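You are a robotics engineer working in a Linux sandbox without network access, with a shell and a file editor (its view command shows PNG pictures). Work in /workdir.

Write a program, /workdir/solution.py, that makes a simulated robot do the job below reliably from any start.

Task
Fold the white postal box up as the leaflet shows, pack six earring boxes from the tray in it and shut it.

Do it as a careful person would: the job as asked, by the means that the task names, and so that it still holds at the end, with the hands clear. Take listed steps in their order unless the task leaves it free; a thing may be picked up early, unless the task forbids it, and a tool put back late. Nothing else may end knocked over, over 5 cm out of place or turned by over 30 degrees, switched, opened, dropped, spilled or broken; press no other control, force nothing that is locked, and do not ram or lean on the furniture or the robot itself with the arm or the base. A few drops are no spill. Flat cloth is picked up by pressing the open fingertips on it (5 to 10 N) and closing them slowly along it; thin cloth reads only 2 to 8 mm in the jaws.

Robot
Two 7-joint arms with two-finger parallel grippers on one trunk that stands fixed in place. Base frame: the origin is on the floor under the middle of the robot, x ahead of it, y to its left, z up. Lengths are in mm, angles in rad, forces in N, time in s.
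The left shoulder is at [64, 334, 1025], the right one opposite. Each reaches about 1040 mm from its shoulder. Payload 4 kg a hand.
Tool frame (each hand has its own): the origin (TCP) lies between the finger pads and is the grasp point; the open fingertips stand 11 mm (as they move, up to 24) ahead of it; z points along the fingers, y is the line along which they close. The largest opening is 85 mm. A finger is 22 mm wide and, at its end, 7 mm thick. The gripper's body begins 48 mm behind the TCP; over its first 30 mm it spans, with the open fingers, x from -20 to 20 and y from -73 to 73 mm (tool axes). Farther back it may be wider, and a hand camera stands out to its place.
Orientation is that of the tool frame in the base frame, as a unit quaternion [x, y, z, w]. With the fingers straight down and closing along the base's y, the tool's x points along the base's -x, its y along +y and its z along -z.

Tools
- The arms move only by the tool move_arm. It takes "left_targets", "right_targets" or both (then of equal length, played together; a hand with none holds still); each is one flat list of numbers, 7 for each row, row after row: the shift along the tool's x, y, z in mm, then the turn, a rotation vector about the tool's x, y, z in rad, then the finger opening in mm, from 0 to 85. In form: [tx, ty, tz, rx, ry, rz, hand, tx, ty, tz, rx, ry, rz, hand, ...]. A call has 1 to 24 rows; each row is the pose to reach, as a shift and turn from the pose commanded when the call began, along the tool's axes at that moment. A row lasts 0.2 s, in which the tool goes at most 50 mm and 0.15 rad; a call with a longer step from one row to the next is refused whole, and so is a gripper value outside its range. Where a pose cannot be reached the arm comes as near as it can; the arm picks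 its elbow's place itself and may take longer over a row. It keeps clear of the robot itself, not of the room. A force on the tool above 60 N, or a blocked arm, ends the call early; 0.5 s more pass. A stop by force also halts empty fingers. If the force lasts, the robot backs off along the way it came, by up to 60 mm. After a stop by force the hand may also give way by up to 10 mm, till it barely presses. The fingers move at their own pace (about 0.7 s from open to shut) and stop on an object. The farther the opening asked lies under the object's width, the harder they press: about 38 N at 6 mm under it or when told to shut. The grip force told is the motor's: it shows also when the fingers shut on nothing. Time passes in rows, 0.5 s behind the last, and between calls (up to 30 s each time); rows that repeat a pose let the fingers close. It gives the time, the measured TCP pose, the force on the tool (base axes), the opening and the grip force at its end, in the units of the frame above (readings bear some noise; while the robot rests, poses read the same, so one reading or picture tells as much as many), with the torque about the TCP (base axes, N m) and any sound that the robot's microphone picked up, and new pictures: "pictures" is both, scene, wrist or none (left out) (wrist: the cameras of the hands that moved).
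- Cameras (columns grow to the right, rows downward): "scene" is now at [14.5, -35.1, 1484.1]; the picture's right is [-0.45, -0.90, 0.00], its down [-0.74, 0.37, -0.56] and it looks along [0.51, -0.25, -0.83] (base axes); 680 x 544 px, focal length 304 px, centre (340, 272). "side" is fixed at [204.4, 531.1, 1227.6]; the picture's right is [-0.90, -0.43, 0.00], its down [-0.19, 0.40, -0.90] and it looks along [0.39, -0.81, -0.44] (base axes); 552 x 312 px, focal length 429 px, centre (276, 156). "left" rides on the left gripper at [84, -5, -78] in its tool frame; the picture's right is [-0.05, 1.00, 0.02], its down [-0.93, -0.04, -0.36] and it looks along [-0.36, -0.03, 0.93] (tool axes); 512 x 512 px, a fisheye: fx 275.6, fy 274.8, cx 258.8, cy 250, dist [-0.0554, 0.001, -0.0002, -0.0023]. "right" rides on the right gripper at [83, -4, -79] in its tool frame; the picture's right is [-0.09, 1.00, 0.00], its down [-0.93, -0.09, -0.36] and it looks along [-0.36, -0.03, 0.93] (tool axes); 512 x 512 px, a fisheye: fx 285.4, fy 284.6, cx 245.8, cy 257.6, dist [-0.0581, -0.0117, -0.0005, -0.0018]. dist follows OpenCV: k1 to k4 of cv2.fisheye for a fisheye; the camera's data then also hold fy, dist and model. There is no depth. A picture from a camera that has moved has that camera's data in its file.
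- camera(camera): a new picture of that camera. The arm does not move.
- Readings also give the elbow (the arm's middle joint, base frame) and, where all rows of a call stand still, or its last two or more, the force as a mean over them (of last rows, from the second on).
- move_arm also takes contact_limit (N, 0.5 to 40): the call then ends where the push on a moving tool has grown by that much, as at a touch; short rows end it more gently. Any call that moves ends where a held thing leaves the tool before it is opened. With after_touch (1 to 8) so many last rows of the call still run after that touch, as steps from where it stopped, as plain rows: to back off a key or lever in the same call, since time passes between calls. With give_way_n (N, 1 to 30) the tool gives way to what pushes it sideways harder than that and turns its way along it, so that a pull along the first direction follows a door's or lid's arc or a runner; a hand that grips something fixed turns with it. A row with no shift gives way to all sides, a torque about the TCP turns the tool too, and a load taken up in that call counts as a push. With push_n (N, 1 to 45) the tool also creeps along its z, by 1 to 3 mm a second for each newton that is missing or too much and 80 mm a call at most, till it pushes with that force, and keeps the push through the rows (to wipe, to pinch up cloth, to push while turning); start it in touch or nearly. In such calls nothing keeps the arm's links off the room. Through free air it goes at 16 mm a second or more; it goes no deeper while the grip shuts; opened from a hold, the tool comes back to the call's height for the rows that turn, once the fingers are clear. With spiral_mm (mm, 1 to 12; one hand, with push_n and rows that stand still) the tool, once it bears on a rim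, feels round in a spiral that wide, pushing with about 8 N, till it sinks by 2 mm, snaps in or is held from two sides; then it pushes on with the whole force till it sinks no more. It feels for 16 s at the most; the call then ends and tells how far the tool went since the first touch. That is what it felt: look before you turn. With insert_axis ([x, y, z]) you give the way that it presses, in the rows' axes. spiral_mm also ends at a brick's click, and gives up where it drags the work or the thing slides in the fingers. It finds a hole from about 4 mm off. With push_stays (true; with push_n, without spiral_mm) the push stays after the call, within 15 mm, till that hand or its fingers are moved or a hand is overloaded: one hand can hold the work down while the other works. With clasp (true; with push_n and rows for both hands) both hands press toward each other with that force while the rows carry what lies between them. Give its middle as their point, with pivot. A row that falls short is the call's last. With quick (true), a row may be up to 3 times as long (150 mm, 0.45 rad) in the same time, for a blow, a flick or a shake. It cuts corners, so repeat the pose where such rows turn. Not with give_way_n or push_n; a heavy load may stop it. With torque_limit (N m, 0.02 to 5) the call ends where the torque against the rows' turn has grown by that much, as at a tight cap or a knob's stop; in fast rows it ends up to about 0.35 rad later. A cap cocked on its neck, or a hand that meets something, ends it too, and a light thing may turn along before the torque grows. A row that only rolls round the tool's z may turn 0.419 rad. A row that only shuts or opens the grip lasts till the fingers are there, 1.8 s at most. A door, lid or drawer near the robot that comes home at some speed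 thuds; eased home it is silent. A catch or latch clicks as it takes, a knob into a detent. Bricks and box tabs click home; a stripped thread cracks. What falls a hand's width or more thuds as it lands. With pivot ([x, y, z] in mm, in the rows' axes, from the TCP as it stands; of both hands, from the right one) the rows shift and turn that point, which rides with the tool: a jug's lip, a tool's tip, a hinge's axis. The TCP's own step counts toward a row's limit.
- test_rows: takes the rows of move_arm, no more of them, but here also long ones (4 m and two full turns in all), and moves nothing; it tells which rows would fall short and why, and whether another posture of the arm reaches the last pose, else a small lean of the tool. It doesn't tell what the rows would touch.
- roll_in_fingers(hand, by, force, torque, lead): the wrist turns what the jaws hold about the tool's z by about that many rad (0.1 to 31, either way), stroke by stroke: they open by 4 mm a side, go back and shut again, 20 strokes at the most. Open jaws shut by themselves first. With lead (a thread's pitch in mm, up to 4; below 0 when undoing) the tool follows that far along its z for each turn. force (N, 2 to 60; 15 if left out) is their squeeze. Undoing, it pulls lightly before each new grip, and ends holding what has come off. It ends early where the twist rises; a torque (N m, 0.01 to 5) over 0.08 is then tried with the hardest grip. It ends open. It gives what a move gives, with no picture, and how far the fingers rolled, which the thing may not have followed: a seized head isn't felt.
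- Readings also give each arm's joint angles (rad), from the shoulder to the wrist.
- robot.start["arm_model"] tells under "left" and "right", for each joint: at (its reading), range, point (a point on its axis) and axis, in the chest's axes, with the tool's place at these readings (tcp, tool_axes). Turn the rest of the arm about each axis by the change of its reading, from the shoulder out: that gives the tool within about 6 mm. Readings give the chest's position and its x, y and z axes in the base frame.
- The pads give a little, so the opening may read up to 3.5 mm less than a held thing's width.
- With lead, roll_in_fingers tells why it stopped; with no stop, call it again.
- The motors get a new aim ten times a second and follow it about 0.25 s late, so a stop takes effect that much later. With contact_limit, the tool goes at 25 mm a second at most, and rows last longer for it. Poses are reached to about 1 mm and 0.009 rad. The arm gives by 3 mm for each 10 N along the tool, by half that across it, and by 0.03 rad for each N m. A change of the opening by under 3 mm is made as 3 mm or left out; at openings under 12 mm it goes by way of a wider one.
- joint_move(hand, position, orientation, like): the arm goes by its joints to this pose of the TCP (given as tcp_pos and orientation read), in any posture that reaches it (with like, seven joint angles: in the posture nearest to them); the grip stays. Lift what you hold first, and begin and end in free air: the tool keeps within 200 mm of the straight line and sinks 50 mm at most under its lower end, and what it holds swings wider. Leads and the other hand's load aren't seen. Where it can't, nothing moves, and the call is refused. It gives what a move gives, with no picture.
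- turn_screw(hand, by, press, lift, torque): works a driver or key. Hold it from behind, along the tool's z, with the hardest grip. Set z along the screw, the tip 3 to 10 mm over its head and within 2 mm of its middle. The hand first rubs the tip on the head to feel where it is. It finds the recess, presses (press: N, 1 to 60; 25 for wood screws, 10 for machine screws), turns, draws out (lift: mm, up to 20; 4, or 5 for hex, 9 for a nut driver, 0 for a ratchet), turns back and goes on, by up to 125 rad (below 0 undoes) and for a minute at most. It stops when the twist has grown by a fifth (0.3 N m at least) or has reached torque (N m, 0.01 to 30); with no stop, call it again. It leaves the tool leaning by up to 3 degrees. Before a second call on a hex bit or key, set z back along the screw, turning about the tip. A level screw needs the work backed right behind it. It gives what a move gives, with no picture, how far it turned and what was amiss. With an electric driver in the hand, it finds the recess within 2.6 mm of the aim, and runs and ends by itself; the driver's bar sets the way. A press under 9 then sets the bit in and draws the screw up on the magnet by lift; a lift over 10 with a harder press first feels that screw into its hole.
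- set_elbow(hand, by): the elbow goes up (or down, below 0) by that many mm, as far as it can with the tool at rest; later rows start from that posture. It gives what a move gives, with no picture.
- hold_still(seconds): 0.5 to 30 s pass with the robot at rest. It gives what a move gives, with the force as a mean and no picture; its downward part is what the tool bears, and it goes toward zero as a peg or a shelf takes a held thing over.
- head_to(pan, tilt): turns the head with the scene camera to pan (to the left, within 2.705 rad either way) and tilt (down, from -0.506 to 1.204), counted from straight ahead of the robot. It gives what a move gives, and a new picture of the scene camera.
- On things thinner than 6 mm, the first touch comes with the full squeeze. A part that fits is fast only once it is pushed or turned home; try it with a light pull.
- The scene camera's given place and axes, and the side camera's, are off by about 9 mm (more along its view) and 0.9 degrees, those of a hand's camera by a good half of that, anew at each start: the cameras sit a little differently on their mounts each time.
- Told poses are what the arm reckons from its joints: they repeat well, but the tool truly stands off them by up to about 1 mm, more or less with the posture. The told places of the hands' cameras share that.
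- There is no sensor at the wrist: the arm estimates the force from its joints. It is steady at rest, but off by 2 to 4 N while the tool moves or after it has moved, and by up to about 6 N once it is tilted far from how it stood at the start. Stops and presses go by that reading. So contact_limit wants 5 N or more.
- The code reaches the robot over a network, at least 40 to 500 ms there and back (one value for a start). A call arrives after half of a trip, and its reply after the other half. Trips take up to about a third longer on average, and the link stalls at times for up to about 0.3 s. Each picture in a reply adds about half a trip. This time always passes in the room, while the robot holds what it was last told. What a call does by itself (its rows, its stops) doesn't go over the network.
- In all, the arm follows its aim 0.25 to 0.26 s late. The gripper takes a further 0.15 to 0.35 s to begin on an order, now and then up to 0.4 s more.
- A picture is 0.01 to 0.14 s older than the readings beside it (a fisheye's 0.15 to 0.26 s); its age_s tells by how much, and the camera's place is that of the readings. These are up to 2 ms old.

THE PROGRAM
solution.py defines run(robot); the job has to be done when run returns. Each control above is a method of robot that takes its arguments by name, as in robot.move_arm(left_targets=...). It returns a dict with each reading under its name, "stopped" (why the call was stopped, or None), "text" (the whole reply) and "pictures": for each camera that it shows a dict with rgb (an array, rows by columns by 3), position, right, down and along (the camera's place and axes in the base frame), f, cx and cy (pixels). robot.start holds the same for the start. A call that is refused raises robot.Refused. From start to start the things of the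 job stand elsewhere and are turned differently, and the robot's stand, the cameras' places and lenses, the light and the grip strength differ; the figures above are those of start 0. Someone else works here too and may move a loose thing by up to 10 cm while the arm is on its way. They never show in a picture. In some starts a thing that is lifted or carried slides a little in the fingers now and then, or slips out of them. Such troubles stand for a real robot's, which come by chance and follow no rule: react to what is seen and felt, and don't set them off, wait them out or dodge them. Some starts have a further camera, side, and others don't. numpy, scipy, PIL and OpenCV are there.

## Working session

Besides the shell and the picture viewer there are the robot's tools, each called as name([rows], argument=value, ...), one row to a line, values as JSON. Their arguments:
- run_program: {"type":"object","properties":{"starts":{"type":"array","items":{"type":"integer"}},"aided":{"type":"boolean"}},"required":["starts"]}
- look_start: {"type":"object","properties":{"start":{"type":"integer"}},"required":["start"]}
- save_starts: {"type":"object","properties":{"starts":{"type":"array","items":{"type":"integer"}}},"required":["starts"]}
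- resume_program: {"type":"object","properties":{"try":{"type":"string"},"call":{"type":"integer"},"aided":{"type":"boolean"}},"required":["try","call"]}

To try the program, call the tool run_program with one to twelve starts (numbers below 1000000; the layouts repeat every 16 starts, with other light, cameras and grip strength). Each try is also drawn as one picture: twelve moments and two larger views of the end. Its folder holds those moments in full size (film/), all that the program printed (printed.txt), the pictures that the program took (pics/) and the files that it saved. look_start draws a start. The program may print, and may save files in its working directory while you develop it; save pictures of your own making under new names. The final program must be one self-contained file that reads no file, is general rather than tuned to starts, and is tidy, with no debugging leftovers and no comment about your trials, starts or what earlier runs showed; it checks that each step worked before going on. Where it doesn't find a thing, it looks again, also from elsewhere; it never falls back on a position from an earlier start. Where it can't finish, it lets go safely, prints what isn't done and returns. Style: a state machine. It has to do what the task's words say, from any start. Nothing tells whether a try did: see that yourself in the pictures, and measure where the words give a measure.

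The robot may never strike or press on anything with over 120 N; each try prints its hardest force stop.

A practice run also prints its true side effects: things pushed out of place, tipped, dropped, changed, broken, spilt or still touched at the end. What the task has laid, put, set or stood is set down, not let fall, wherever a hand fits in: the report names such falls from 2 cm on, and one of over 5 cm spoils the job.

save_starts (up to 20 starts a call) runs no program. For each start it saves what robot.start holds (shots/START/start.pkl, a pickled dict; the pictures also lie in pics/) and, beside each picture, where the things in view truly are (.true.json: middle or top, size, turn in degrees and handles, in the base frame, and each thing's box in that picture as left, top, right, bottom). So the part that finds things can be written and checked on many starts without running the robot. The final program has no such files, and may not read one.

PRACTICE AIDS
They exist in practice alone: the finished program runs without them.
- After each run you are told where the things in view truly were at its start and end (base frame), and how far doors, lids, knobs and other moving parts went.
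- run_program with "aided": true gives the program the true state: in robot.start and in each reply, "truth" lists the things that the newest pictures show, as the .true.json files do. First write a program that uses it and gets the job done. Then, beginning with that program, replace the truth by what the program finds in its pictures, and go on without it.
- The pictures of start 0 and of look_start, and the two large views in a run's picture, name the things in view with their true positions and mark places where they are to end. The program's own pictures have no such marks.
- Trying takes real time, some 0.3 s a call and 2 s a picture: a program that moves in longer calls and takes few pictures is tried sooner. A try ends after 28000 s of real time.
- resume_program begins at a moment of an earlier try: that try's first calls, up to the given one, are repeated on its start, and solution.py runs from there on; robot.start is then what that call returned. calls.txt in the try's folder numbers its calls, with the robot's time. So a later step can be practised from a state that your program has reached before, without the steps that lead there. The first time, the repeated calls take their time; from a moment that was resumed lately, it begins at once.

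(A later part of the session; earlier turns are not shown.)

run_program(starts=[500,501,502,503,504,505,506,507,508,509,510,511])

```text
start 500: the program ran to its end; ended at 1384 s after 594 calls; force stops 0; side effects: none; picture: runs/091_start500/film.png
truly, at the start (base frame, mm): white postal box middle [459.0, -122.0, 732.0], turned 128.0 degrees; earring box middle [534.0, -319.0, 742.0], turned -163.0 degrees; white postal box inside top [458.0, -123.0, 733.0], turned 128.0 degrees; earring box middle [407.0, -383.0, 742.0], turned -134.0 degrees; earring box middle [482.0, -428.0, 742.0], turned 63.0 degrees; earring box middle [543.0, -392.0, 742.0], turned 170.0 degrees; earring box middle [420.0, -447.0, 742.0], turned 91.0 degrees; earring box middle [472.0, -351.0, 742.0], turned -38.0 degrees; tray middle [476.0, -389.0, 736.0], turned -71.0 degrees; white postal box left lid wing middle [387.0, -308.0, 732.0], turned to 0.0 degrees (shut 90.0, open 0.0); white postal box inner wall middle [562.0, -41.0, 732.0], turned to 0.0 degrees (shut 90.0, open 0.0); white postal box wall top middle [545.0, -54.0, 732.0], turned to -0.0 degrees (shut 90.0, open 0.0); white postal box front wall middle [528.0, -68.0, 732.0], turned to -0.0 degrees (shut 90.0, open 0.0); white postal box lid flap middle [265.0, -277.0, 732.0], turned to 0.0 degrees (shut 90.0, open 0.0); white postal box right front ear middle [460.0, 19.0, 732.0], turned to 0.0 degrees (shut 90.0, open 0.0); hand wheel middle [565.0, 190.0, 788.0], turned 88.0 degrees
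truly, at the end (base frame, mm): white postal box middle [451.0, -129.0, 732.0], turned 0.0 degrees; earring box middle [400.0, -100.0, 741.0], turned -179.0 degrees; white postal box inside top [451.0, -127.0, 733.0], turned 0.0 degrees; earring box middle [501.0, -101.0, 741.0], turned -90.0 degrees; earring box middle [400.0, -145.0, 741.0], turned 0.0 degrees; earring box middle [500.0, -146.0, 741.0], turned 0.0 degrees; earring box middle [450.0, -152.0, 741.0], turned 180.0 degrees; earring box middle [451.0, -97.0, 741.0], turned -90.0 degrees; white postal box lid middle [451.0, -122.0, 768.0], turned to 94.1 degrees (shut 90.0, open 0.0); white postal box wall top middle [451.0, -195.0, 769.0], turned to 88.3 degrees (shut 90.0, open 0.0); white postal box back wall middle [451.0, -59.0, 750.0], turned to 86.5 degrees (shut 90.0, open 0.0); white postal box lid flap middle [451.0, -187.0, 753.0], turned to 85.0 degrees (shut 90.0, open 0.0); white postal box inner wall middle [451.0, -191.0, 751.0], turned to 90.6 degrees (shut 90.0, open 0.0); white postal box left lid wing middle [366.0, -124.0, 754.0], turned to 96.1 degrees (shut 90.0, open 0.0); white postal box right lid wing middle [536.0, -124.0, 754.0], turned to 96.7 degrees (shut 90.0, open 0.0); white postal box front wall middle [451.0, -198.0, 750.0], turned to 89.1 degrees (shut 90.0, open 0.0)
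truly, parts that move: white postal box left lid wing turns from 90 (shut) to 0 (open) degrees: 0 at the start, 0 to 160.7 on the way, 96.1 at the end; white postal box inner wall turns from 90 (shut) to 0 (open) degrees: 0 at the start, 0 to 108.3 on the way, 90.6 at the end; white postal box wall top turns from 90 (shut) to 0 (open) degrees: -0 at the start, -0 to 98.6 on the way, 88.3 at the end; white postal box front wall turns from 90 (shut) to 0 (open) degrees: -0 at the start, -0 to 91.6 on the way, 89.1 at the end; white postal box lid flap turns from 90 (shut) to 0 (open) degrees: 0 at the start, 0 to 102.1 on the way, 85 at the end; white postal box right front ear turns from 90 (shut) to 0 (open) degrees: 0 at the start, -73.2 to 158.7 on the way, 89.5 at the end; white postal box left back ear turns from 90 (shut) to 0 (open) degrees: 0 at the start, -65.4 to 170.2 on the way, 101.3 at the end; white postal box right side turns from 90 (shut) to 0 (open) degrees: 0 at the start, 0 to 158.7 on the way, 90.8 at the end
The box is folded, packed with six earring boxes and shut.

start 501: the program ran to its end; ended at 1426 s after 627 calls; force stops 0; side effects: none; picture: runs/091_start501/film.png
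truly, at the start (base frame, mm): white postal box middle [524.0, -84.0, 734.0], turned -100.0 degrees; earring box middle [657.0, -356.0, 745.0], turned -78.0 degrees; white postal box inside top [526.0, -85.0, 736.0], turned -100.0 degrees; earring box middle [650.0, -285.0, 745.0], turned 166.0 degrees; earring box middle [580.0, -302.0, 745.0], turned -144.0 degrees; earring box middle [508.0, -340.0, 745.0], turned -140.0 degrees; earring box middle [583.0, -395.0, 745.0], turned 169.0 degrees; earring box middle [526.0, -401.0, 745.0], turned -113.0 degrees; white postal box inner wall middle [395.0, -62.0, 734.0], turned to 0.0 degrees (shut 90.0, open 0.0); white postal box wall top middle [416.0, -66.0, 734.0], turned to -0.0 degrees (shut 90.0, open 0.0); white postal box front wall middle [437.0, -69.0, 734.0], turned to -0.0 degrees (shut 90.0, open 0.0); white postal box left front ear middle [455.0, 39.0, 734.0], turned to 0.0 degrees (shut 90.0, open 0.0); white postal box left side middle [542.0, 24.0, 734.0], turned to 0.0 degrees (shut 90.0, open 0.0); white postal box right front ear middle [418.0, -178.0, 734.0], turned to 0.0 degrees (shut 90.0, open 0.0); white postal box right side middle [505.0, -193.0, 734.0], turned to 0.0 degrees (shut 90.0, open 0.0); white postal box back wall middle [610.0, -99.0, 734.0], turned to -0.0 degrees (shut 90.0, open 0.0)
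truly, at the end (base frame, mm): white postal box middle [455.0, -73.0, 734.0], turned 1.0 degrees; earring box middle [405.0, -46.0, 744.0], turned -179.0 degrees; white postal box inside top [455.0, -72.0, 736.0], turned 1.0 degrees; earring box middle [503.0, -43.0, 744.0], turned -179.0 degrees; earring box middle [405.0, -92.0, 744.0], turned -179.0 degrees; earring box middle [504.0, -92.0, 744.0], turned 180.0 degrees; earring box middle [453.0, -98.0, 744.0], turned 1.0 degrees; earring box middle [453.0, -42.0, 744.0], turned -89.0 degrees; white postal box lid middle [455.0, -66.0, 771.0], turned to 93.0 degrees (shut 90.0, open 0.0); white postal box wall top middle [456.0, -139.0, 771.0], turned to 87.7 degrees (shut 90.0, open 0.0); white postal box lid flap middle [456.0, -131.0, 757.0], turned to 86.1 degrees (shut 90.0, open 0.0); white postal box inner wall middle [456.0, -136.0, 753.0], turned to 91.2 degrees (shut 90.0, open 0.0); white postal box front wall middle [456.0, -143.0, 753.0], turned to 89.1 degrees (shut 90.0, open 0.0); white postal box right lid wing middle [541.0, -68.0, 758.0], turned to 95.1 degrees (shut 90.0, open 0.0); white postal box right front ear middle [525.0, -138.0, 753.0], turned to 89.4 degrees (shut 90.0, open 0.0); white postal box right side middle [547.0, -72.0, 753.0], turned to 88.8 degrees (shut 90.0, open 0.0)
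truly, parts that move: white postal box inner wall turns from 90 (shut) to 0 (open) degrees: 0 at the start, 0 to 108.6 on the way, 91.2 at the end; white postal box wall top turns from 90 (shut) to 0 (open) degrees: -0 at the start, -0 to 98.8 on the way, 87.7 at the end; white postal box front wall turns from 90 (shut) to 0 (open) degrees: -0 at the start, -0 to 91.6 on the way, 89.1 at the end; white postal box left front ear turns from 90 (shut) to 0 (open) degrees: 0 at the start, -61.1 to 160.1 on the way, 89.5 at the end; white postal box left side turns from 90 (shut) to 0 (open) degrees: 0 at the start, 0 to 154.8 on the way, 90.4 at the end; white postal box right front ear turns from 90 (shut) to 0 (open) degrees: 0 at the start, -27 to 157.7 on the way, 89.4 at the end; white postal box right side turns from 90 (shut) to 0 (open) degrees: 0 at the start, 0 to 145.5 on the way, 88.8 at the end; white postal box back wall turns from 90 (shut) to 0 (open) degrees: -0 at the start, -0.1 to 91.1 on the way, 86.9 at the end
fold_near_wing: the left wing stands at 7 degrees
The box is folded, packed with six earring boxes and shut.

start 502: the program ran to its end; ended at 1425 s after 613 calls; force stops 0; side effects: none; picture: runs/091_start502/film.png
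truly, at the start (base frame, mm): white postal box middle [444.0, -15.0, 736.0], turned -102.0 degrees; earring box middle [650.0, -321.0, 747.0], turned -96.0 degrees; white postal box inside top [446.0, -16.0, 738.0], turned -102.0 degrees; earring box middle [577.0, -262.0, 747.0], turned -82.0 degrees; earring box middle [653.0, -251.0, 747.0], turned -142.0 degrees; earring box middle [497.0, -304.0, 747.0], turned 122.0 degrees; earring box middle [526.0, -367.0, 747.0], turned -119.0 degrees; earring box middle [594.0, -353.0, 747.0], turned 123.0 degrees; white postal box back wall middle [530.0, -33.0, 736.0], turned to -0.0 degrees (shut 90.0, open 0.0); white postal box lid middle [611.0, -50.0, 736.0], turned to -0.0 degrees (shut 90.0, open 0.0); white postal box left back ear middle [552.0, 74.0, 736.0], turned to 0.0 degrees (shut 90.0, open 0.0); white postal box left lid wing middle [634.0, 48.0, 736.0], turned to 0.0 degrees (shut 90.0, open 0.0); tray middle [583.0, -308.0, 740.0], turned -76.0 degrees; white postal box left side middle [467.0, 93.0, 736.0], turned to 0.0 degrees (shut 90.0, open 0.0); white postal box right back ear middle [507.0, -141.0, 736.0], turned to 0.0 degrees (shut 90.0, open 0.0); white postal box right lid wing middle [593.0, -149.0, 736.0], turned to 0.0 degrees (shut 90.0, open 0.0)
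truly, at the end (base frame, mm): white postal box middle [453.0, -96.0, 736.0], turned -1.0 degrees; earring box middle [402.0, -67.0, 746.0], turned -92.0 degrees; white postal box inside top [453.0, -94.0, 738.0], turned -1.0 degrees; earring box middle [504.0, -68.0, 746.0], turned -91.0 degrees; earring box middle [402.0, -111.0, 746.0], turned 88.0 degrees; earring box middle [502.0, -115.0, 746.0], turned 89.0 degrees; earring box middle [453.0, -120.0, 746.0], turned -90.0 degrees; earring box middle [451.0, -64.0, 746.0], turned 179.0 degrees; white postal box lid middle [453.0, -88.0, 773.0], turned to 94.0 degrees (shut 90.0, open 0.0); white postal box wall top middle [451.0, -162.0, 773.0], turned to 91.7 degrees (shut 90.0, open 0.0); white postal box lid flap middle [451.0, -153.0, 758.0], turned to 85.0 degrees (shut 90.0, open 0.0); white postal box right lid wing middle [538.0, -93.0, 759.0], turned to 95.8 degrees (shut 90.0, open 0.0); white postal box inner wall middle [451.0, -158.0, 755.0], turned to 87.2 degrees (shut 90.0, open 0.0); white postal box right side middle [544.0, -98.0, 755.0], turned to 90.8 degrees (shut 90.0, open 0.0); white postal box front wall middle [451.0, -165.0, 755.0], turned to 89.2 degrees (shut 90.0, open 0.0); white postal box right front ear middle [519.0, -163.0, 754.0], turned to 89.5 degrees (shut 90.0, open 0.0)
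truly, parts that move: white postal box back wall turns from 90 (shut) to 0 (open) degrees: -0 at the start, -0.1 to 91.2 on the way, 86.7 at the end; white postal box lid turns from 90 (shut) to 0 (open) degrees: -0 at the start, -0 to 94 on the way, 94 at the end; white postal box left back ear turns from 90 (shut) to 0 (open) degrees: 0 at the start, -66.7 to 166.5 on the way, 97.8 at the end; white postal box left lid wing turns from 90 (shut) to 0 (open) degrees: 0 at the start, 0 to 163.3 on the way, 97.6 at the end; white postal box left side turns from 90 (shut) to 0 (open) degrees: 0 at the start, 0 to 156.6 on the way, 89.9 at the end; white postal box right back ear turns from 90 (shut) to 0 (open) degrees: 0 at the start, -69.5 to 170.1 on the way, 101.3 at the end; white postal box right lid wing turns from 90 (shut) to 0 (open) degrees: 0 at the start, 0 to 160.5 on the way, 95.8 at the end; white postal box left front ear turns from 90 (shut) to 0 (open) degrees: 0 at the start, -66.7 to 161.4 on the way, 89.5 at the end
pick_case: the earring box is not between the fingers
The box is folded, packed with six earring boxes and shut.

start 503: the program ran to its end; ended at 1201 s after 609 calls; force stops 0; side effects: none; picture: runs/091_start503/film.png
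truly, at the start (base frame, mm): white postal box middle [608.0, -100.0, 734.0], turned 5.0 degrees; earring box middle [533.0, -395.0, 744.0], turned 91.0 degrees; white postal box inside top [607.0, -99.0, 735.0], turned 5.0 degrees; earring box middle [530.0, -317.0, 744.0], turned -156.0 degrees; earring box middle [598.0, -316.0, 744.0], turned -173.0 degrees; earring box middle [590.0, -392.0, 744.0], turned 79.0 degrees; earring box middle [684.0, -392.0, 744.0], turned 172.0 degrees; earring box middle [656.0, -300.0, 744.0], turned 166.0 degrees; white postal box left lid wing middle [492.0, 63.0, 734.0], turned to 0.0 degrees (shut 90.0, open 0.0); white postal box left back ear middle [491.0, -23.0, 734.0], turned to 0.0 degrees (shut 90.0, open 0.0); white postal box lid middle [593.0, 69.0, 734.0], turned to -0.0 degrees (shut 90.0, open 0.0); white postal box left side middle [498.0, -110.0, 734.0], turned to 0.0 degrees (shut 90.0, open 0.0); white postal box back wall middle [600.0, -13.0, 734.0], turned to -0.0 degrees (shut 90.0, open 0.0); white postal box lid flap middle [586.0, 147.0, 734.0], turned to 0.0 degrees (shut 90.0, open 0.0); spray bottle trigger middle [210.0, -706.0, 978.0], turned to -0.0 degrees (shut 0.0, open 20.0); white postal box left front ear middle [506.0, -198.0, 734.0], turned to 0.0 degrees (shut 90.0, open 0.0)
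truly, at the end (base frame, mm): white postal box middle [545.0, -47.0, 734.0], turned -11.0 degrees; earring box middle [499.0, -9.0, 743.0], turned 79.0 degrees; white postal box inside top [545.0, -45.0, 735.0], turned -11.0 degrees; earring box middle [599.0, -27.0, 743.0], turned 79.0 degrees; earring box middle [491.0, -53.0, 743.0], turned 169.0 degrees; earring box middle [590.0, -74.0, 743.0], turned -11.0 degrees; earring box middle [539.0, -70.0, 743.0], turned 169.0 degrees; earring box middle [550.0, -14.0, 743.0], turned -101.0 degrees; white postal box lid middle [546.0, -40.0, 769.0], turned to 94.4 degrees (shut 90.0, open 0.0); white postal box wall top middle [532.0, -112.0, 771.0], turned to 86.6 degrees (shut 90.0, open 0.0); white postal box left lid wing middle [461.0, -26.0, 756.0], turned to 95.9 degrees (shut 90.0, open 0.0); white postal box left side middle [455.0, -30.0, 753.0], turned to 90.4 degrees (shut 90.0, open 0.0); white postal box left back ear middle [487.0, 29.0, 752.0], turned to 95.8 degrees (shut 90.0, open 0.0); white postal box back wall middle [558.0, 22.0, 753.0], turned to 87.0 degrees (shut 90.0, open 0.0); white postal box lid flap middle [534.0, -103.0, 754.0], turned to 84.9 degrees (shut 90.0, open 0.0); white postal box inner wall middle [533.0, -108.0, 753.0], turned to 92.3 degrees (shut 90.0, open 0.0)
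truly, parts that move: white postal box left lid wing turns from 90 (shut) to 0 (open) degrees: 0 at the start, 0 to 160.6 on the way, 95.9 at the end; white postal box left back ear turns from 90 (shut) to 0 (open) degrees: 0 at the start, -68.6 to 169.4 on the way, 95.8 at the end; white postal box lid turns from 90 (shut) to 0 (open) degrees: -0 at the start, -0 to 94.4 on the way, 94.4 at the end; white postal box left side turns from 90 (shut) to 0 (open) degrees: 0 at the start, 0 to 157.2 on the way, 90.4 at the end; white postal box back wall turns from 90 (shut) to 0 (open) degrees: -0 at the start, -0 to 91.2 on the way, 87 at the end; white postal box lid flap turns from 90 (shut) to 0 (open) degrees: 0 at the start, 0 to 101.1 on the way, 84.9 at the end; spray bottle trigger turns from 0 (shut) to 20 (open) degrees: -0 at the start, -0 to -0 on the way, -0 at the end; white postal box left front ear turns from 90 (shut) to 0 (open) degrees: 0 at the start, -68.6 to 161.7 on the way, 89.5 at the end
fold_first_side: the left side stands at 16 degrees
The box is folded, packed with six earring boxes and shut.

start 504: the program ran to its end; ended at 1224 s after 587 calls; force stops 0; side effects: none; picture: runs/091_start504/film.png
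truly, at the start (base frame, mm): white postal box middle [513.0, -67.0, 735.0], turned -105.0 degrees; earring box middle [539.0, -295.0, 746.0], turned -64.0 degrees; white postal box inside top [515.0, -67.0, 737.0], turned -105.0 degrees; earring box middle [672.0, -381.0, 746.0], turned -88.0 degrees; earring box middle [608.0, -366.0, 746.0], turned 10.0 degrees; earring box middle [599.0, -297.0, 746.0], turned 29.0 degrees; earring box middle [692.0, -311.0, 746.0], turned -168.0 degrees; earring box middle [540.0, -363.0, 746.0], turned 76.0 degrees; white postal box inner wall middle [387.0, -34.0, 735.0], turned to 0.0 degrees (shut 90.0, open 0.0); white postal box wall top middle [407.0, -39.0, 735.0], turned to -0.0 degrees (shut 90.0, open 0.0); white postal box left front ear middle [456.0, 62.0, 735.0], turned to 0.0 degrees (shut 90.0, open 0.0); white postal box front wall middle [428.0, -45.0, 735.0], turned to -0.0 degrees (shut 90.0, open 0.0); white postal box left side middle [541.0, 40.0, 735.0], turned to 0.0 degrees (shut 90.0, open 0.0); tray middle [604.0, -342.0, 739.0], turned -100.0 degrees; white postal box right front ear middle [400.0, -151.0, 735.0], turned to 0.0 degrees (shut 90.0, open 0.0); white postal box right side middle [486.0, -174.0, 735.0], turned to 0.0 degrees (shut 90.0, open 0.0)
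truly, at the end (base frame, mm): white postal box middle [450.0, -58.0, 735.0], turned -2.0 degrees; earring box middle [401.0, -27.0, 745.0], turned 177.0 degrees; white postal box inside top [450.0, -56.0, 737.0], turned -2.0 degrees; earring box middle [501.0, -32.0, 745.0], turned 88.0 degrees; earring box middle [399.0, -74.0, 745.0], turned -3.0 degrees; earring box middle [498.0, -76.0, 745.0], turned -3.0 degrees; earring box middle [449.0, -81.0, 745.0], turned -2.0 degrees; earring box middle [451.0, -26.0, 745.0], turned -93.0 degrees; white postal box lid middle [450.0, -51.0, 772.0], turned to 94.2 degrees (shut 90.0, open 0.0); white postal box wall top middle [447.0, -124.0, 772.0], turned to 88.9 degrees (shut 90.0, open 0.0); white postal box left lid wing middle [365.0, -49.0, 758.0], turned to 97.4 degrees (shut 90.0, open 0.0); white postal box lid flap middle [447.0, -116.0, 757.0], turned to 84.8 degrees (shut 90.0, open 0.0); white postal box left side middle [358.0, -54.0, 754.0], turned to 90.1 degrees (shut 90.0, open 0.0); white postal box back wall middle [453.0, 12.0, 754.0], turned to 86.4 degrees (shut 90.0, open 0.0); white postal box left back ear middle [382.0, 10.0, 754.0], turned to 92.6 degrees (shut 90.0, open 0.0); white postal box inner wall middle [447.0, -120.0, 754.0], turned to 90.1 degrees (shut 90.0, open 0.0)
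truly, parts that move: white postal box inner wall turns from 90 (shut) to 0 (open) degrees: 0 at the start, 0 to 108.7 on the way, 90.1 at the end; white postal box wall top turns from 90 (shut) to 0 (open) degrees: -0 at the start, -0 to 98.6 on the way, 88.9 at the end; white postal box left front ear turns from 90 (shut) to 0 (open) degrees: 0 at the start, -68.4 to 162.4 on the way, 89.5 at the end; white postal box front wall turns from 90 (shut) to 0 (open) degrees: -0 at the start, -0 to 91.6 on the way, 89.1 at the end; white postal box left side turns from 90 (shut) to 0 (open) degrees: 0 at the start, 0 to 157.2 on the way, 90.1 at the end; white postal box right front ear turns from 90 (shut) to 0 (open) degrees: 0 at the start, -28.1 to 155.7 on the way, 89.4 at the end; white postal box right side turns from 90 (shut) to 0 (open) degrees: 0 at the start, 0 to 146.3 on the way, 88.8 at the end; white postal box left back ear turns from 90 (shut) to 0 (open) degrees: 0 at the start, -68.3 to 170 on the way, 92.6 at the end
pick_case: the earring box has moved
The box is folded, packed with six earring boxes and shut.

start 505: the program ran to its end; ended at 1114 s after 580 calls; force stops 0; side effects: none; picture: runs/091_start505/film.png
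truly, at the start (base frame, mm): white postal box middle [399.0, -124.0, 739.0], turned -85.0 degrees; earring box middle [609.0, -400.0, 749.0], turned -91.0 degrees; white postal box inside top [401.0, -124.0, 740.0], turned -85.0 degrees; earring box middle [536.0, -335.0, 749.0], turned -132.0 degrees; earring box middle [605.0, -335.0, 749.0], turned 27.0 degrees; earring box middle [534.0, -401.0, 749.0], turned -85.0 degrees; earring box middle [455.0, -336.0, 749.0], turned -53.0 degrees; earring box middle [473.0, -401.0, 749.0], turned -110.0 degrees; white postal box left lid wing middle [563.0, -9.0, 739.0], turned to 0.0 degrees (shut 90.0, open 0.0); white postal box left back ear middle [477.0, -8.0, 739.0], turned to 0.0 degrees (shut 90.0, open 0.0); white postal box lid middle [569.0, -110.0, 739.0], turned to -0.0 degrees (shut 90.0, open 0.0); white postal box back wall middle [487.0, -117.0, 739.0], turned to -0.0 degrees (shut 90.0, open 0.0); white postal box lid flap middle [647.0, -103.0, 739.0], turned to 0.0 degrees (shut 90.0, open 0.0); white postal box left side middle [390.0, -15.0, 739.0], turned to 0.0 degrees (shut 90.0, open 0.0); white postal box right lid wing middle [580.0, -210.0, 739.0], turned to 0.0 degrees (shut 90.0, open 0.0); spray bottle middle [172.0, -736.0, 892.0], turned 88.0 degrees
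truly, at the end (base frame, mm): white postal box middle [451.0, -99.0, 739.0], turned 1.0 degrees; earring box middle [400.0, -71.0, 748.0], turned -180.0 degrees; white postal box inside top [451.0, -97.0, 740.0], turned 1.0 degrees; earring box middle [501.0, -70.0, 748.0], turned 1.0 degrees; earring box middle [400.0, -117.0, 748.0], turned -89.0 degrees; earring box middle [500.0, -113.0, 748.0], turned -179.0 degrees; earring box middle [451.0, -123.0, 748.0], turned 0.0 degrees; earring box middle [451.0, -66.0, 748.0], turned -90.0 degrees; white postal box lid middle [451.0, -92.0, 775.0], turned to 93.3 degrees (shut 90.0, open 0.0); white postal box wall top middle [451.0, -165.0, 776.0], turned to 88.7 degrees (shut 90.0, open 0.0); white postal box lid flap middle [451.0, -157.0, 761.0], turned to 85.9 degrees (shut 90.0, open 0.0); white postal box inner wall middle [451.0, -161.0, 758.0], turned to 90.2 degrees (shut 90.0, open 0.0); white postal box front wall middle [451.0, -168.0, 757.0], turned to 89.1 degrees (shut 90.0, open 0.0); white postal box right lid wing middle [536.0, -94.0, 762.0], turned to 95.3 degrees (shut 90.0, open 0.0); white postal box right front ear middle [521.0, -164.0, 757.0], turned to 89.4 degrees (shut 90.0, open 0.0); white postal box right side middle [543.0, -98.0, 757.0], turned to 88.8 degrees (shut 90.0, open 0.0)
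truly, parts that move: white postal box left lid wing turns from 90 (shut) to 0 (open) degrees: 0 at the start, 0 to 159.4 on the way, 95.1 at the end; white postal box left back ear turns from 90 (shut) to 0 (open) degrees: 0 at the start, -69.7 to 172 on the way, 102.4 at the end; white postal box lid turns from 90 (shut) to 0 (open) degrees: -0 at the start, -0 to 93.3 on the way, 93.3 at the end; white postal box back wall turns from 90 (shut) to 0 (open) degrees: -0 at the start, -0 to 91.2 on the way, 89.4 at the end; white postal box lid flap turns from 90 (shut) to 0 (open) degrees: 0 at the start, 0 to 102.1 on the way, 85.9 at the end; white postal box left side turns from 90 (shut) to 0 (open) degrees: 0 at the start, 0 to 157.6 on the way, 90 at the end; white postal box right lid wing turns from 90 (shut) to 0 (open) degrees: 0 at the start, 0 to 159.8 on the way, 95.3 at the end; white postal box right side turns from 90 (shut) to 0 (open) degrees: 0 at the start, 0 to 148.8 on the way, 88.8 at the end
The box is folded, packed with six earring boxes and shut.

start 506: the program ran to its end; ended at 1159 s after 609 calls; force stops 0; side effects: none; picture: runs/091_start506/film.png
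truly, at the start (base frame, mm): white postal box middle [464.0, -1.0, 736.0], turned -97.0 degrees; earring box middle [616.0, -268.0, 746.0], turned 30.0 degrees; white postal box inside top [465.0, -1.0, 737.0], turned -97.0 degrees; earring box middle [453.0, -209.0, 746.0], turned -98.0 degrees; earring box middle [524.0, -275.0, 746.0], turned -109.0 degrees; earring box middle [456.0, -270.0, 746.0], turned 163.0 degrees; earring box middle [545.0, -211.0, 746.0], turned 162.0 degrees; earring box middle [621.0, -201.0, 746.0], turned 23.0 degrees; white postal box left back ear middle [563.0, 97.0, 736.0], turned to 0.0 degrees (shut 90.0, open 0.0); white postal box back wall middle [551.0, -12.0, 736.0], turned to -0.0 degrees (shut 90.0, open 0.0); white postal box left side middle [477.0, 108.0, 736.0], turned to 0.0 degrees (shut 90.0, open 0.0); white postal box left lid wing middle [647.0, 77.0, 736.0], turned to 0.0 degrees (shut 90.0, open 0.0); white postal box lid middle [633.0, -22.0, 736.0], turned to -0.0 degrees (shut 90.0, open 0.0); white postal box left front ear middle [389.0, 119.0, 736.0], turned to 0.0 degrees (shut 90.0, open 0.0); white postal box front wall middle [376.0, 10.0, 736.0], turned to -0.0 degrees (shut 90.0, open 0.0); white postal box right back ear middle [536.0, -121.0, 736.0], turned to 0.0 degrees (shut 90.0, open 0.0)
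truly, at the end (base frame, mm): white postal box middle [451.0, -44.0, 736.0], turned -1.0 degrees; earring box middle [401.0, -13.0, 745.0], turned 89.0 degrees; white postal box inside top [451.0, -43.0, 737.0], turned -1.0 degrees; earring box middle [501.0, -16.0, 745.0], turned -91.0 degrees; earring box middle [400.0, -59.0, 745.0], turned -1.0 degrees; earring box middle [500.0, -65.0, 745.0], turned -2.0 degrees; earring box middle [449.0, -67.0, 745.0], turned -1.0 degrees; earring box middle [450.0, -11.0, 745.0], turned 179.0 degrees; white postal box lid middle [451.0, -37.0, 772.0], turned to 93.5 degrees (shut 90.0, open 0.0); white postal box wall top middle [449.0, -110.0, 773.0], turned to 84.0 degrees (shut 90.0, open 0.0); white postal box lid flap middle [449.0, -102.0, 757.0], turned to 85.8 degrees (shut 90.0, open 0.0); white postal box inner wall middle [449.0, -106.0, 755.0], turned to 94.9 degrees (shut 90.0, open 0.0); white postal box left lid wing middle [366.0, -38.0, 759.0], turned to 98.1 degrees (shut 90.0, open 0.0); white postal box front wall middle [449.0, -114.0, 755.0], turned to 89.2 degrees (shut 90.0, open 0.0); white postal box left front ear middle [380.0, -108.0, 754.0], turned to 89.5 degrees (shut 90.0, open 0.0); white postal box left side middle [359.0, -42.0, 755.0], turned to 90.0 degrees (shut 90.0, open 0.0)
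truly, parts that move: white postal box left back ear turns from 90 (shut) to 0 (open) degrees: 0 at the start, -69 to 171.4 on the way, 101.2 at the end; white postal box back wall turns from 90 (shut) to 0 (open) degrees: -0 at the start, -0.2 to 91.2 on the way, 89.2 at the end; white postal box left side turns from 90 (shut) to 0 (open) degrees: 0 at the start, 0 to 157.4 on the way, 90 at the end; white postal box left lid wing turns from 90 (shut) to 0 (open) degrees: 0 at the start, 0 to 164.2 on the way, 98.1 at the end; white postal box lid turns from 90 (shut) to 0 (open) degrees: -0 at the start, -0 to 93.5 on the way, 93.5 at the end; white postal box left front ear turns from 90 (shut) to 0 (open) degrees: 0 at the start, -69.1 to 161.6 on the way, 89.5 at the end; white postal box front wall turns from 90 (shut) to 0 (open) degrees: -0 at the start, -0 to 91.6 on the way, 89.2 at the end; white postal box right back ear turns from 90 (shut) to 0 (open) degrees: 0 at the start, -29.5 to 158.6 on the way, 93.4 at the end
pick_case: the earring box has moved
The box is folded, packed with six earring boxes and shut.

start 507: the program ran to its end; ended at 1321 s after 590 calls; force stops 0; side effects: none; picture: runs/091_start507/film.png
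truly, at the start (base frame, mm): white postal box middle [438.0, -64.0, 737.0], turned -100.0 degrees; earring box middle [524.0, -306.0, 747.0], turned 114.0 degrees; white postal box inside top [440.0, -64.0, 738.0], turned -100.0 degrees; earring box middle [584.0, -312.0, 747.0], turned 103.0 degrees; earring box middle [441.0, -307.0, 747.0], turned -178.0 degrees; earring box middle [519.0, -384.0, 747.0], turned 54.0 degrees; earring box middle [454.0, -374.0, 747.0], turned -73.0 degrees; earring box middle [591.0, -388.0, 747.0], turned -140.0 degrees; white postal box front wall middle [352.0, -48.0, 737.0], turned to -0.0 degrees (shut 90.0, open 0.0); white postal box wall top middle [330.0, -44.0, 737.0], turned to -0.0 degrees (shut 90.0, open 0.0); white postal box inner wall middle [309.0, -41.0, 737.0], turned to 0.0 degrees (shut 90.0, open 0.0); white postal box left front ear middle [370.0, 60.0, 737.0], turned to 0.0 degrees (shut 90.0, open 0.0); white postal box right front ear middle [331.0, -156.0, 737.0], turned to 0.0 degrees (shut 90.0, open 0.0); white postal box left side middle [457.0, 45.0, 737.0], turned to 0.0 degrees (shut 90.0, open 0.0); white postal box right side middle [418.0, -172.0, 737.0], turned to 0.0 degrees (shut 90.0, open 0.0); white postal box back wall middle [524.0, -79.0, 737.0], turned to -0.0 degrees (shut 90.0, open 0.0)
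truly, at the end (base frame, mm): white postal box middle [450.0, -93.0, 737.0], turned 1.0 degrees; earring box middle [398.0, -65.0, 746.0], turned -179.0 degrees; white postal box inside top [450.0, -91.0, 738.0], turned 1.0 degrees; earring box middle [498.0, -64.0, 746.0], turned 91.0 degrees; earring box middle [398.0, -110.0, 746.0], turned -90.0 degrees; earring box middle [499.0, -109.0, 746.0], turned 1.0 degrees; earring box middle [449.0, -117.0, 746.0], turned 90.0 degrees; earring box middle [449.0, -61.0, 746.0], turned -179.0 degrees; white postal box lid middle [450.0, -86.0, 774.0], turned to 93.4 degrees (shut 90.0, open 0.0); white postal box wall top middle [450.0, -159.0, 774.0], turned to 88.0 degrees (shut 90.0, open 0.0); white postal box lid flap middle [450.0, -151.0, 760.0], turned to 85.6 degrees (shut 90.0, open 0.0); white postal box inner wall middle [450.0, -155.0, 756.0], turned to 90.9 degrees (shut 90.0, open 0.0); white postal box left lid wing middle [364.0, -89.0, 761.0], turned to 94.4 degrees (shut 90.0, open 0.0); white postal box front wall middle [450.0, -162.0, 756.0], turned to 89.1 degrees (shut 90.0, open 0.0); white postal box back wall middle [449.0, -23.0, 756.0], turned to 86.4 degrees (shut 90.0, open 0.0); white postal box left side middle [358.0, -94.0, 756.0], turned to 90.3 degrees (shut 90.0, open 0.0)
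truly, parts that move: white postal box front wall turns from 90 (shut) to 0 (open) degrees: -0 at the start, -0 to 91.7 on the way, 89.1 at the end; white postal box wall top turns from 90 (shut) to 0 (open) degrees: -0 at the start, -0 to 98.6 on the way, 88 at the end; white postal box inner wall turns from 90 (shut) to 0 (open) degrees: 0 at the start, 0 to 107.4 on the way, 90.9 at the end; white postal box left front ear turns from 90 (shut) to 0 (open) degrees: 0 at the start, -64.4 to 164.7 on the way, 89.5 at the end; white postal box right front ear turns from 90 (shut) to 0 (open) degrees: 0 at the start, -30.8 to 158.1 on the way, 89.4 at the end; white postal box left side turns from 90 (shut) to 0 (open) degrees: 0 at the start, 0 to 155.9 on the way, 90.3 at the end; white postal box right side turns from 90 (shut) to 0 (open) degrees: 0 at the start, 0 to 147 on the way, 88.9 at the end; white postal box back wall turns from 90 (shut) to 0 (open) degrees: -0 at the start, -0.2 to 91.2 on the way, 86.4 at the end
The box is folded, packed with six earring boxes and shut.

start 508: the program ran to its end; ended at 1183 s after 569 calls; force stops 0; side effects: none; picture: runs/091_start508/film.png
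truly, at the start (base frame, mm): white postal box middle [526.0, -14.0, 751.0], turned 19.0 degrees; earring box middle [522.0, -250.0, 762.0], turned -159.0 degrees; white postal box inside top [526.0, -12.0, 753.0], turned 19.0 degrees; earring box middle [611.0, -219.0, 762.0], turned 90.0 degrees; earring box middle [601.0, -306.0, 762.0], turned -92.0 degrees; earring box middle [543.0, -316.0, 762.0], turned -19.0 degrees; earring box middle [460.0, -258.0, 762.0], turned -140.0 degrees; earring box middle [471.0, -337.0, 762.0], turned 160.0 degrees; white postal box left back ear middle [394.0, 33.0, 751.0], turned to 0.0 degrees (shut 90.0, open 0.0); white postal box left side middle [422.0, -49.0, 751.0], turned to 0.0 degrees (shut 90.0, open 0.0); white postal box left lid wing middle [376.0, 118.0, 751.0], turned to 0.0 degrees (shut 90.0, open 0.0); white postal box back wall middle [498.0, 69.0, 751.0], turned to -0.0 degrees (shut 90.0, open 0.0); white postal box lid middle [472.0, 147.0, 751.0], turned to -0.0 degrees (shut 90.0, open 0.0); white postal box left front ear middle [450.0, -133.0, 751.0], turned to 0.0 degrees (shut 90.0, open 0.0); white postal box lid flap middle [447.0, 221.0, 751.0], turned to 0.0 degrees (shut 90.0, open 0.0); white postal box front wall middle [554.0, -97.0, 751.0], turned to -0.0 degrees (shut 90.0, open 0.0)
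truly, at the end (base frame, mm): white postal box middle [453.0, -28.0, 751.0], turned -2.0 degrees; earring box middle [403.0, 1.0, 761.0], turned 88.0 degrees; white postal box inside top [453.0, -26.0, 753.0], turned -2.0 degrees; earring box middle [503.0, -1.0, 761.0], turned 178.0 degrees; earring box middle [400.0, -43.0, 761.0], turned -92.0 degrees; earring box middle [501.0, -47.0, 761.0], turned -93.0 degrees; earring box middle [451.0, -52.0, 761.0], turned -92.0 degrees; earring box middle [453.0, 3.0, 761.0], turned 178.0 degrees; white postal box lid middle [453.0, -21.0, 788.0], turned to 93.9 degrees (shut 90.0, open 0.0); white postal box wall top middle [450.0, -94.0, 788.0], turned to 87.0 degrees (shut 90.0, open 0.0); white postal box back wall middle [455.0, 42.0, 770.0], turned to 86.4 degrees (shut 90.0, open 0.0); white postal box left lid wing middle [367.0, -20.0, 774.0], turned to 96.0 degrees (shut 90.0, open 0.0); white postal box lid flap middle [451.0, -86.0, 773.0], turned to 85.1 degrees (shut 90.0, open 0.0); white postal box left back ear middle [385.0, 39.0, 770.0], turned to 92.9 degrees (shut 90.0, open 0.0); white postal box left side middle [361.0, -25.0, 770.0], turned to 89.7 degrees (shut 90.0, open 0.0); white postal box inner wall middle [451.0, -90.0, 770.0], turned to 91.9 degrees (shut 90.0, open 0.0)
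truly, parts that move: white postal box left back ear turns from 90 (shut) to 0 (open) degrees: 0 at the start, -68.9 to 172 on the way, 92.9 at the end; white postal box left side turns from 90 (shut) to 0 (open) degrees: 0 at the start, 0 to 157.3 on the way, 89.7 at the end; white postal box left lid wing turns from 90 (shut) to 0 (open) degrees: 0 at the start, 0 to 160.7 on the way, 96 at the end; white postal box back wall turns from 90 (shut) to 0 (open) degrees: -0 at the start, -0 to 91.2 on the way, 86.4 at the end; white postal box lid turns from 90 (shut) to 0 (open) degrees: -0 at the start, -0.1 to 93.9 on the way, 93.9 at the end; white postal box left front ear turns from 90 (shut) to 0 (open) degrees: 0 at the start, -69 to 161.4 on the way, 89.4 at the end; white postal box lid flap turns from 90 (shut) to 0 (open) degrees: 0 at the start, 0 to 101.1 on the way, 85.1 at the end; white postal box front wall turns from 90 (shut) to 0 (open) degrees: -0 at the start, -0 to 91.7 on the way, 89.1 at the end
The box is folded, packed with six earring boxes and shut.

start 509: the program ran to its end; ended at 1242 s after 583 calls; force stops 0; side effects: none; picture: runs/091_start509/film.png
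truly, at the start (base frame, mm): white postal box middle [483.0, -16.0, 747.0], turned -7.0 degrees; earring box middle [680.0, -316.0, 757.0], turned -23.0 degrees; white postal box inside top [483.0, -15.0, 748.0], turned -7.0 degrees; earring box middle [532.0, -260.0, 757.0], turned -170.0 degrees; earring box middle [638.0, -377.0, 757.0], turned 102.0 degrees; earring box middle [525.0, -316.0, 757.0], turned -83.0 degrees; earring box middle [619.0, -286.0, 757.0], turned 42.0 degrees; earring box middle [572.0, -352.0, 757.0], turned -32.0 degrees; white postal box right side middle [592.0, -30.0, 747.0], turned to 0.0 degrees (shut 90.0, open 0.0); white postal box right back ear middle [603.0, 56.0, 747.0], turned to 0.0 degrees (shut 90.0, open 0.0); white postal box back wall middle [494.0, 71.0, 747.0], turned to -0.0 degrees (shut 90.0, open 0.0); white postal box right front ear middle [581.0, -118.0, 747.0], turned to 0.0 degrees (shut 90.0, open 0.0); white postal box front wall middle [472.0, -103.0, 747.0], turned to -0.0 degrees (shut 90.0, open 0.0); white postal box wall top middle [469.0, -125.0, 747.0], turned to -0.0 degrees (shut 90.0, open 0.0); white postal box right lid wing middle [605.0, 142.0, 747.0], turned to 0.0 degrees (shut 90.0, open 0.0); white postal box lid middle [505.0, 153.0, 747.0], turned to -0.0 degrees (shut 90.0, open 0.0)
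truly, at the end (base frame, mm): white postal box middle [449.0, -63.0, 747.0], turned -1.0 degrees; earring box middle [398.0, -33.0, 756.0], turned -90.0 degrees; white postal box inside top [449.0, -61.0, 748.0], turned -1.0 degrees; earring box middle [497.0, -36.0, 756.0], turned 179.0 degrees; earring box middle [397.0, -78.0, 756.0], turned 180.0 degrees; earring box middle [497.0, -82.0, 756.0], turned 0.0 degrees; earring box middle [448.0, -88.0, 756.0], turned 180.0 degrees; earring box middle [449.0, -31.0, 756.0], turned 90.0 degrees; white postal box lid middle [449.0, -56.0, 784.0], turned to 92.6 degrees (shut 90.0, open 0.0); white postal box back wall middle [449.0, 7.0, 766.0], turned to 87.0 degrees (shut 90.0, open 0.0); white postal box wall top middle [448.0, -129.0, 784.0], turned to 85.7 degrees (shut 90.0, open 0.0); white postal box left lid wing middle [363.0, -58.0, 771.0], turned to 95.9 degrees (shut 90.0, open 0.0); white postal box left back ear middle [379.0, 1.0, 765.0], turned to 96.9 degrees (shut 90.0, open 0.0); white postal box left side middle [357.0, -62.0, 766.0], turned to 89.7 degrees (shut 90.0, open 0.0); white postal box lid flap middle [448.0, -121.0, 770.0], turned to 86.5 degrees (shut 90.0, open 0.0); white postal box inner wall middle [448.0, -125.0, 766.0], turned to 93.2 degrees (shut 90.0, open 0.0)
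truly, parts that move: white postal box right side turns from 90 (shut) to 0 (open) degrees: 0 at the start, 0 to 146.2 on the way, 88.7 at the end; white postal box right back ear turns from 90 (shut) to 0 (open) degrees: 0 at the start, -27.9 to 163.7 on the way, 96.7 at the end; white postal box back wall turns from 90 (shut) to 0 (open) degrees: -0 at the start, -0.1 to 91.1 on the way, 87 at the end; white postal box right front ear turns from 90 (shut) to 0 (open) degrees: 0 at the start, -27.9 to 157.4 on the way, 89.4 at the end; white postal box front wall turns from 90 (shut) to 0 (open) degrees: -0 at the start, -0 to 91.7 on the way, 89.1 at the end; white postal box wall top turns from 90 (shut) to 0 (open) degrees: -0 at the start, -0 to 98.6 on the way, 85.7 at the end; white postal box right lid wing turns from 90 (shut) to 0 (open) degrees: 0 at the start, 0 to 159.1 on the way, 94.9 at the end; white postal box lid turns from 90 (shut) to 0 (open) degrees: -0 at the start, -0.1 to 92.6 on the way, 92.6 at the end
The box is folded, packed with six earring boxes and shut.

start 510: the program ran to its end; ended at 1128 s after 569 calls; force stops 0; side effects: none; picture: runs/091_start510/film.png
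truly, at the start (base frame, mm): white postal box middle [431.0, 70.0, 749.0], turned -57.0 degrees; earring box middle [553.0, -133.0, 759.0], turned -147.0 degrees; white postal box inside top [432.0, 71.0, 750.0], turned -57.0 degrees; earring box middle [458.0, -270.0, 759.0], turned 30.0 degrees; earring box middle [585.0, -209.0, 759.0], turned 160.0 degrees; earring box middle [518.0, -235.0, 759.0], turned -124.0 degrees; earring box middle [494.0, -180.0, 759.0], turned -149.0 degrees; earring box middle [435.0, -201.0, 759.0], turned 177.0 degrees; white postal box right side middle [490.0, -23.0, 749.0], turned to 0.0 degrees (shut 90.0, open 0.0); white postal box back wall middle [505.0, 117.0, 749.0], turned to -0.0 degrees (shut 90.0, open 0.0); white postal box front wall middle [357.0, 22.0, 749.0], turned to -0.0 degrees (shut 90.0, open 0.0); white postal box right back ear middle [563.0, 24.0, 749.0], turned to 0.0 degrees (shut 90.0, open 0.0); white postal box right front ear middle [416.0, -70.0, 749.0], turned to 0.0 degrees (shut 90.0, open 0.0); white postal box wall top middle [339.0, 11.0, 749.0], turned to -0.0 degrees (shut 90.0, open 0.0); white postal box inner wall middle [321.0, -1.0, 749.0], turned to 0.0 degrees (shut 90.0, open 0.0); white postal box left side middle [371.0, 162.0, 749.0], turned to 0.0 degrees (shut 90.0, open 0.0)
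truly, at the end (base frame, mm): white postal box middle [440.0, -12.0, 749.0], turned 0.0 degrees; earring box middle [390.0, 15.0, 758.0], turned 180.0 degrees; white postal box inside top [440.0, -11.0, 750.0], turned 0.0 degrees; earring box middle [489.0, 15.0, 758.0], turned 180.0 degrees; earring box middle [390.0, -28.0, 758.0], turned 179.0 degrees; earring box middle [489.0, -29.0, 758.0], turned 0.0 degrees; earring box middle [439.0, -37.0, 758.0], turned -90.0 degrees; earring box middle [439.0, 19.0, 758.0], turned 179.0 degrees; white postal box lid middle [440.0, -6.0, 784.0], turned to 93.6 degrees (shut 90.0, open 0.0); white postal box wall top middle [440.0, -78.0, 786.0], turned to 88.9 degrees (shut 90.0, open 0.0); white postal box lid flap middle [440.0, -70.0, 769.0], turned to 85.8 degrees (shut 90.0, open 0.0); white postal box right lid wing middle [526.0, -8.0, 771.0], turned to 96.4 degrees (shut 90.0, open 0.0); white postal box inner wall middle [440.0, -75.0, 768.0], turned to 90.0 degrees (shut 90.0, open 0.0); white postal box front wall middle [440.0, -82.0, 767.0], turned to 89.1 degrees (shut 90.0, open 0.0); white postal box back wall middle [440.0, 58.0, 767.0], turned to 87.5 degrees (shut 90.0, open 0.0); white postal box right side middle [532.0, -12.0, 767.0], turned to 89.1 degrees (shut 90.0, open 0.0)
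truly, parts that move: white postal box right side turns from 90 (shut) to 0 (open) degrees: 0 at the start, 0 to 148.6 on the way, 89.1 at the end; white postal box back wall turns from 90 (shut) to 0 (open) degrees: -0 at the start, -0.2 to 91.2 on the way, 87.5 at the end; white postal box front wall turns from 90 (shut) to 0 (open) degrees: -0 at the start, -0 to 91.5 on the way, 89.1 at the end; white postal box right back ear turns from 90 (shut) to 0 (open) degrees: 0 at the start, -37.7 to 165.8 on the way, 97.5 at the end; white postal box right front ear turns from 90 (shut) to 0 (open) degrees: 0 at the start, -37.8 to 157.5 on the way, 89.4 at the end; white postal box wall top turns from 90 (shut) to 0 (open) degrees: -0 at the start, -0 to 98.6 on the way, 88.9 at the end; white postal box inner wall turns from 90 (shut) to 0 (open) degrees: 0 at the start, 0 to 105.1 on the way, 90 at the end; white postal box left side turns from 90 (shut) to 0 (open) degrees: 0 at the start, 0 to 158.4 on the way, 90.1 at the end
The box is folded, packed with six earring boxes and shut.

start 511: the program ran to its end; ended at 469 s after 219 calls; force stops 0; side effects: none; picture: runs/091_start511/film.png
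truly, at the start (base frame, mm): white postal box middle [435.0, 22.0, 749.0], turned -40.0 degrees; earring box middle [477.0, -218.0, 760.0], turned 115.0 degrees; white postal box inside top [436.0, 23.0, 751.0], turned -40.0 degrees; earring box middle [611.0, -289.0, 760.0], turned 38.0 degrees; earring box middle [532.0, -298.0, 760.0], turned 164.0 degrees; earring box middle [467.0, -283.0, 760.0], turned -119.0 degrees; earring box middle [546.0, -224.0, 760.0], turned -74.0 degrees; earring box middle [608.0, -222.0, 760.0], turned -31.0 degrees; white postal box front wall middle [379.0, -46.0, 749.0], turned to -0.0 degrees (shut 90.0, open 0.0); white postal box wall top middle [365.0, -62.0, 749.0], turned to -0.0 degrees (shut 90.0, open 0.0); white postal box inner wall middle [351.0, -79.0, 749.0], turned to 0.0 degrees (shut 90.0, open 0.0); white postal box left front ear middle [294.0, 24.0, 749.0], turned to 0.0 degrees (shut 90.0, open 0.0); white postal box left side middle [350.0, 92.0, 749.0], turned to 0.0 degrees (shut 90.0, open 0.0); white postal box back wall middle [491.0, 90.0, 749.0], turned to -0.0 degrees (shut 90.0, open 0.0); white postal box right front ear middle [463.0, -116.0, 749.0], turned to 0.0 degrees (shut 90.0, open 0.0); white postal box right side middle [520.0, -48.0, 749.0], turned to 0.0 degrees (shut 90.0, open 0.0)
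truly, at the end (base frame, mm): white postal box middle [451.0, 8.0, 750.0], turned 3.0 degrees; earring box middle [477.0, -218.0, 760.0], turned 115.0 degrees; white postal box inside top [451.0, 10.0, 751.0], turned 3.0 degrees; earring box middle [611.0, -289.0, 760.0], turned 38.0 degrees; earring box middle [532.0, -298.0, 760.0], turned 164.0 degrees; earring box middle [467.0, -283.0, 760.0], turned -119.0 degrees; earring box middle [546.0, -224.0, 760.0], turned -74.0 degrees; earring box middle [608.0, -222.0, 760.0], turned -31.0 degrees; plain roller middle [428.0, 380.0, 776.0], turned -91.0 degrees; pressure screw middle [507.0, 373.0, 777.0], turned -91.0 degrees; grooved roller middle [358.0, 372.0, 776.0], turned -91.0 degrees; hand wheel middle [544.0, 284.0, 805.0], turned 89.0 degrees; pressure screw middle [569.0, 372.0, 777.0], turned -91.0 degrees; white postal box lid flap middle [440.0, 256.0, 750.0], turned to 0.0 degrees (shut 90.0, open 0.0); bridge nut middle [328.0, 554.0, 755.0], turned -91.0 degrees; tray middle [541.0, -250.0, 753.0], turned -93.0 degrees
truly, parts that move: white postal box front wall turns from 90 (shut) to 0 (open) degrees: -0 at the start, -0.1 to 1.1 on the way, 0.1 at the end; white postal box wall top turns from 90 (shut) to 0 (open) degrees: -0 at the start, -0 to 0.2 on the way, 0.2 at the end; white postal box inner wall turns from 90 (shut) to 0 (open) degrees: 0 at the start, 0 to 0.1 on the way, 0.1 at the end; white postal box left front ear turns from 90 (shut) to 0 (open) degrees: 0 at the start, -69.7 to 0.2 on the way, -39 at the end; white postal box left side turns from 90 (shut) to 0 (open) degrees: 0 at the start, 0 to 157.6 on the way, 93.4 at the end; white postal box back wall turns from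 90 (shut) to 0 (open) degrees: -0 at the start, -0 to 6.5 on the way, 0 at the end; white postal box right front ear turns from 90 (shut) to 0 (open) degrees: 0 at the start, -61.1 to 0 on the way, -31.4 at the end; white postal box right side turns from 90 (shut) to 0 (open) degrees: 0 at the start, 0 to 155 on the way, 91.2 at the end
fold_second_side: stopped in row 17 (left hand): the arm was blocked; the commanded pose is now the measured one
fold_front_ears: the box has not come along
fold_front_ears: the box has not come along
fold_front_ears: the box has not come along
fold_front_ears: the box has not come along
fold_front_ears: the box has not come along
Not done: fold front ears, raise front, roll front, lock front, fold back ears, raise back, fold far wing, fold near wing, fold tuck, pick case, place case, shut lid, check lid. 0 of six earring boxes are packed.
```

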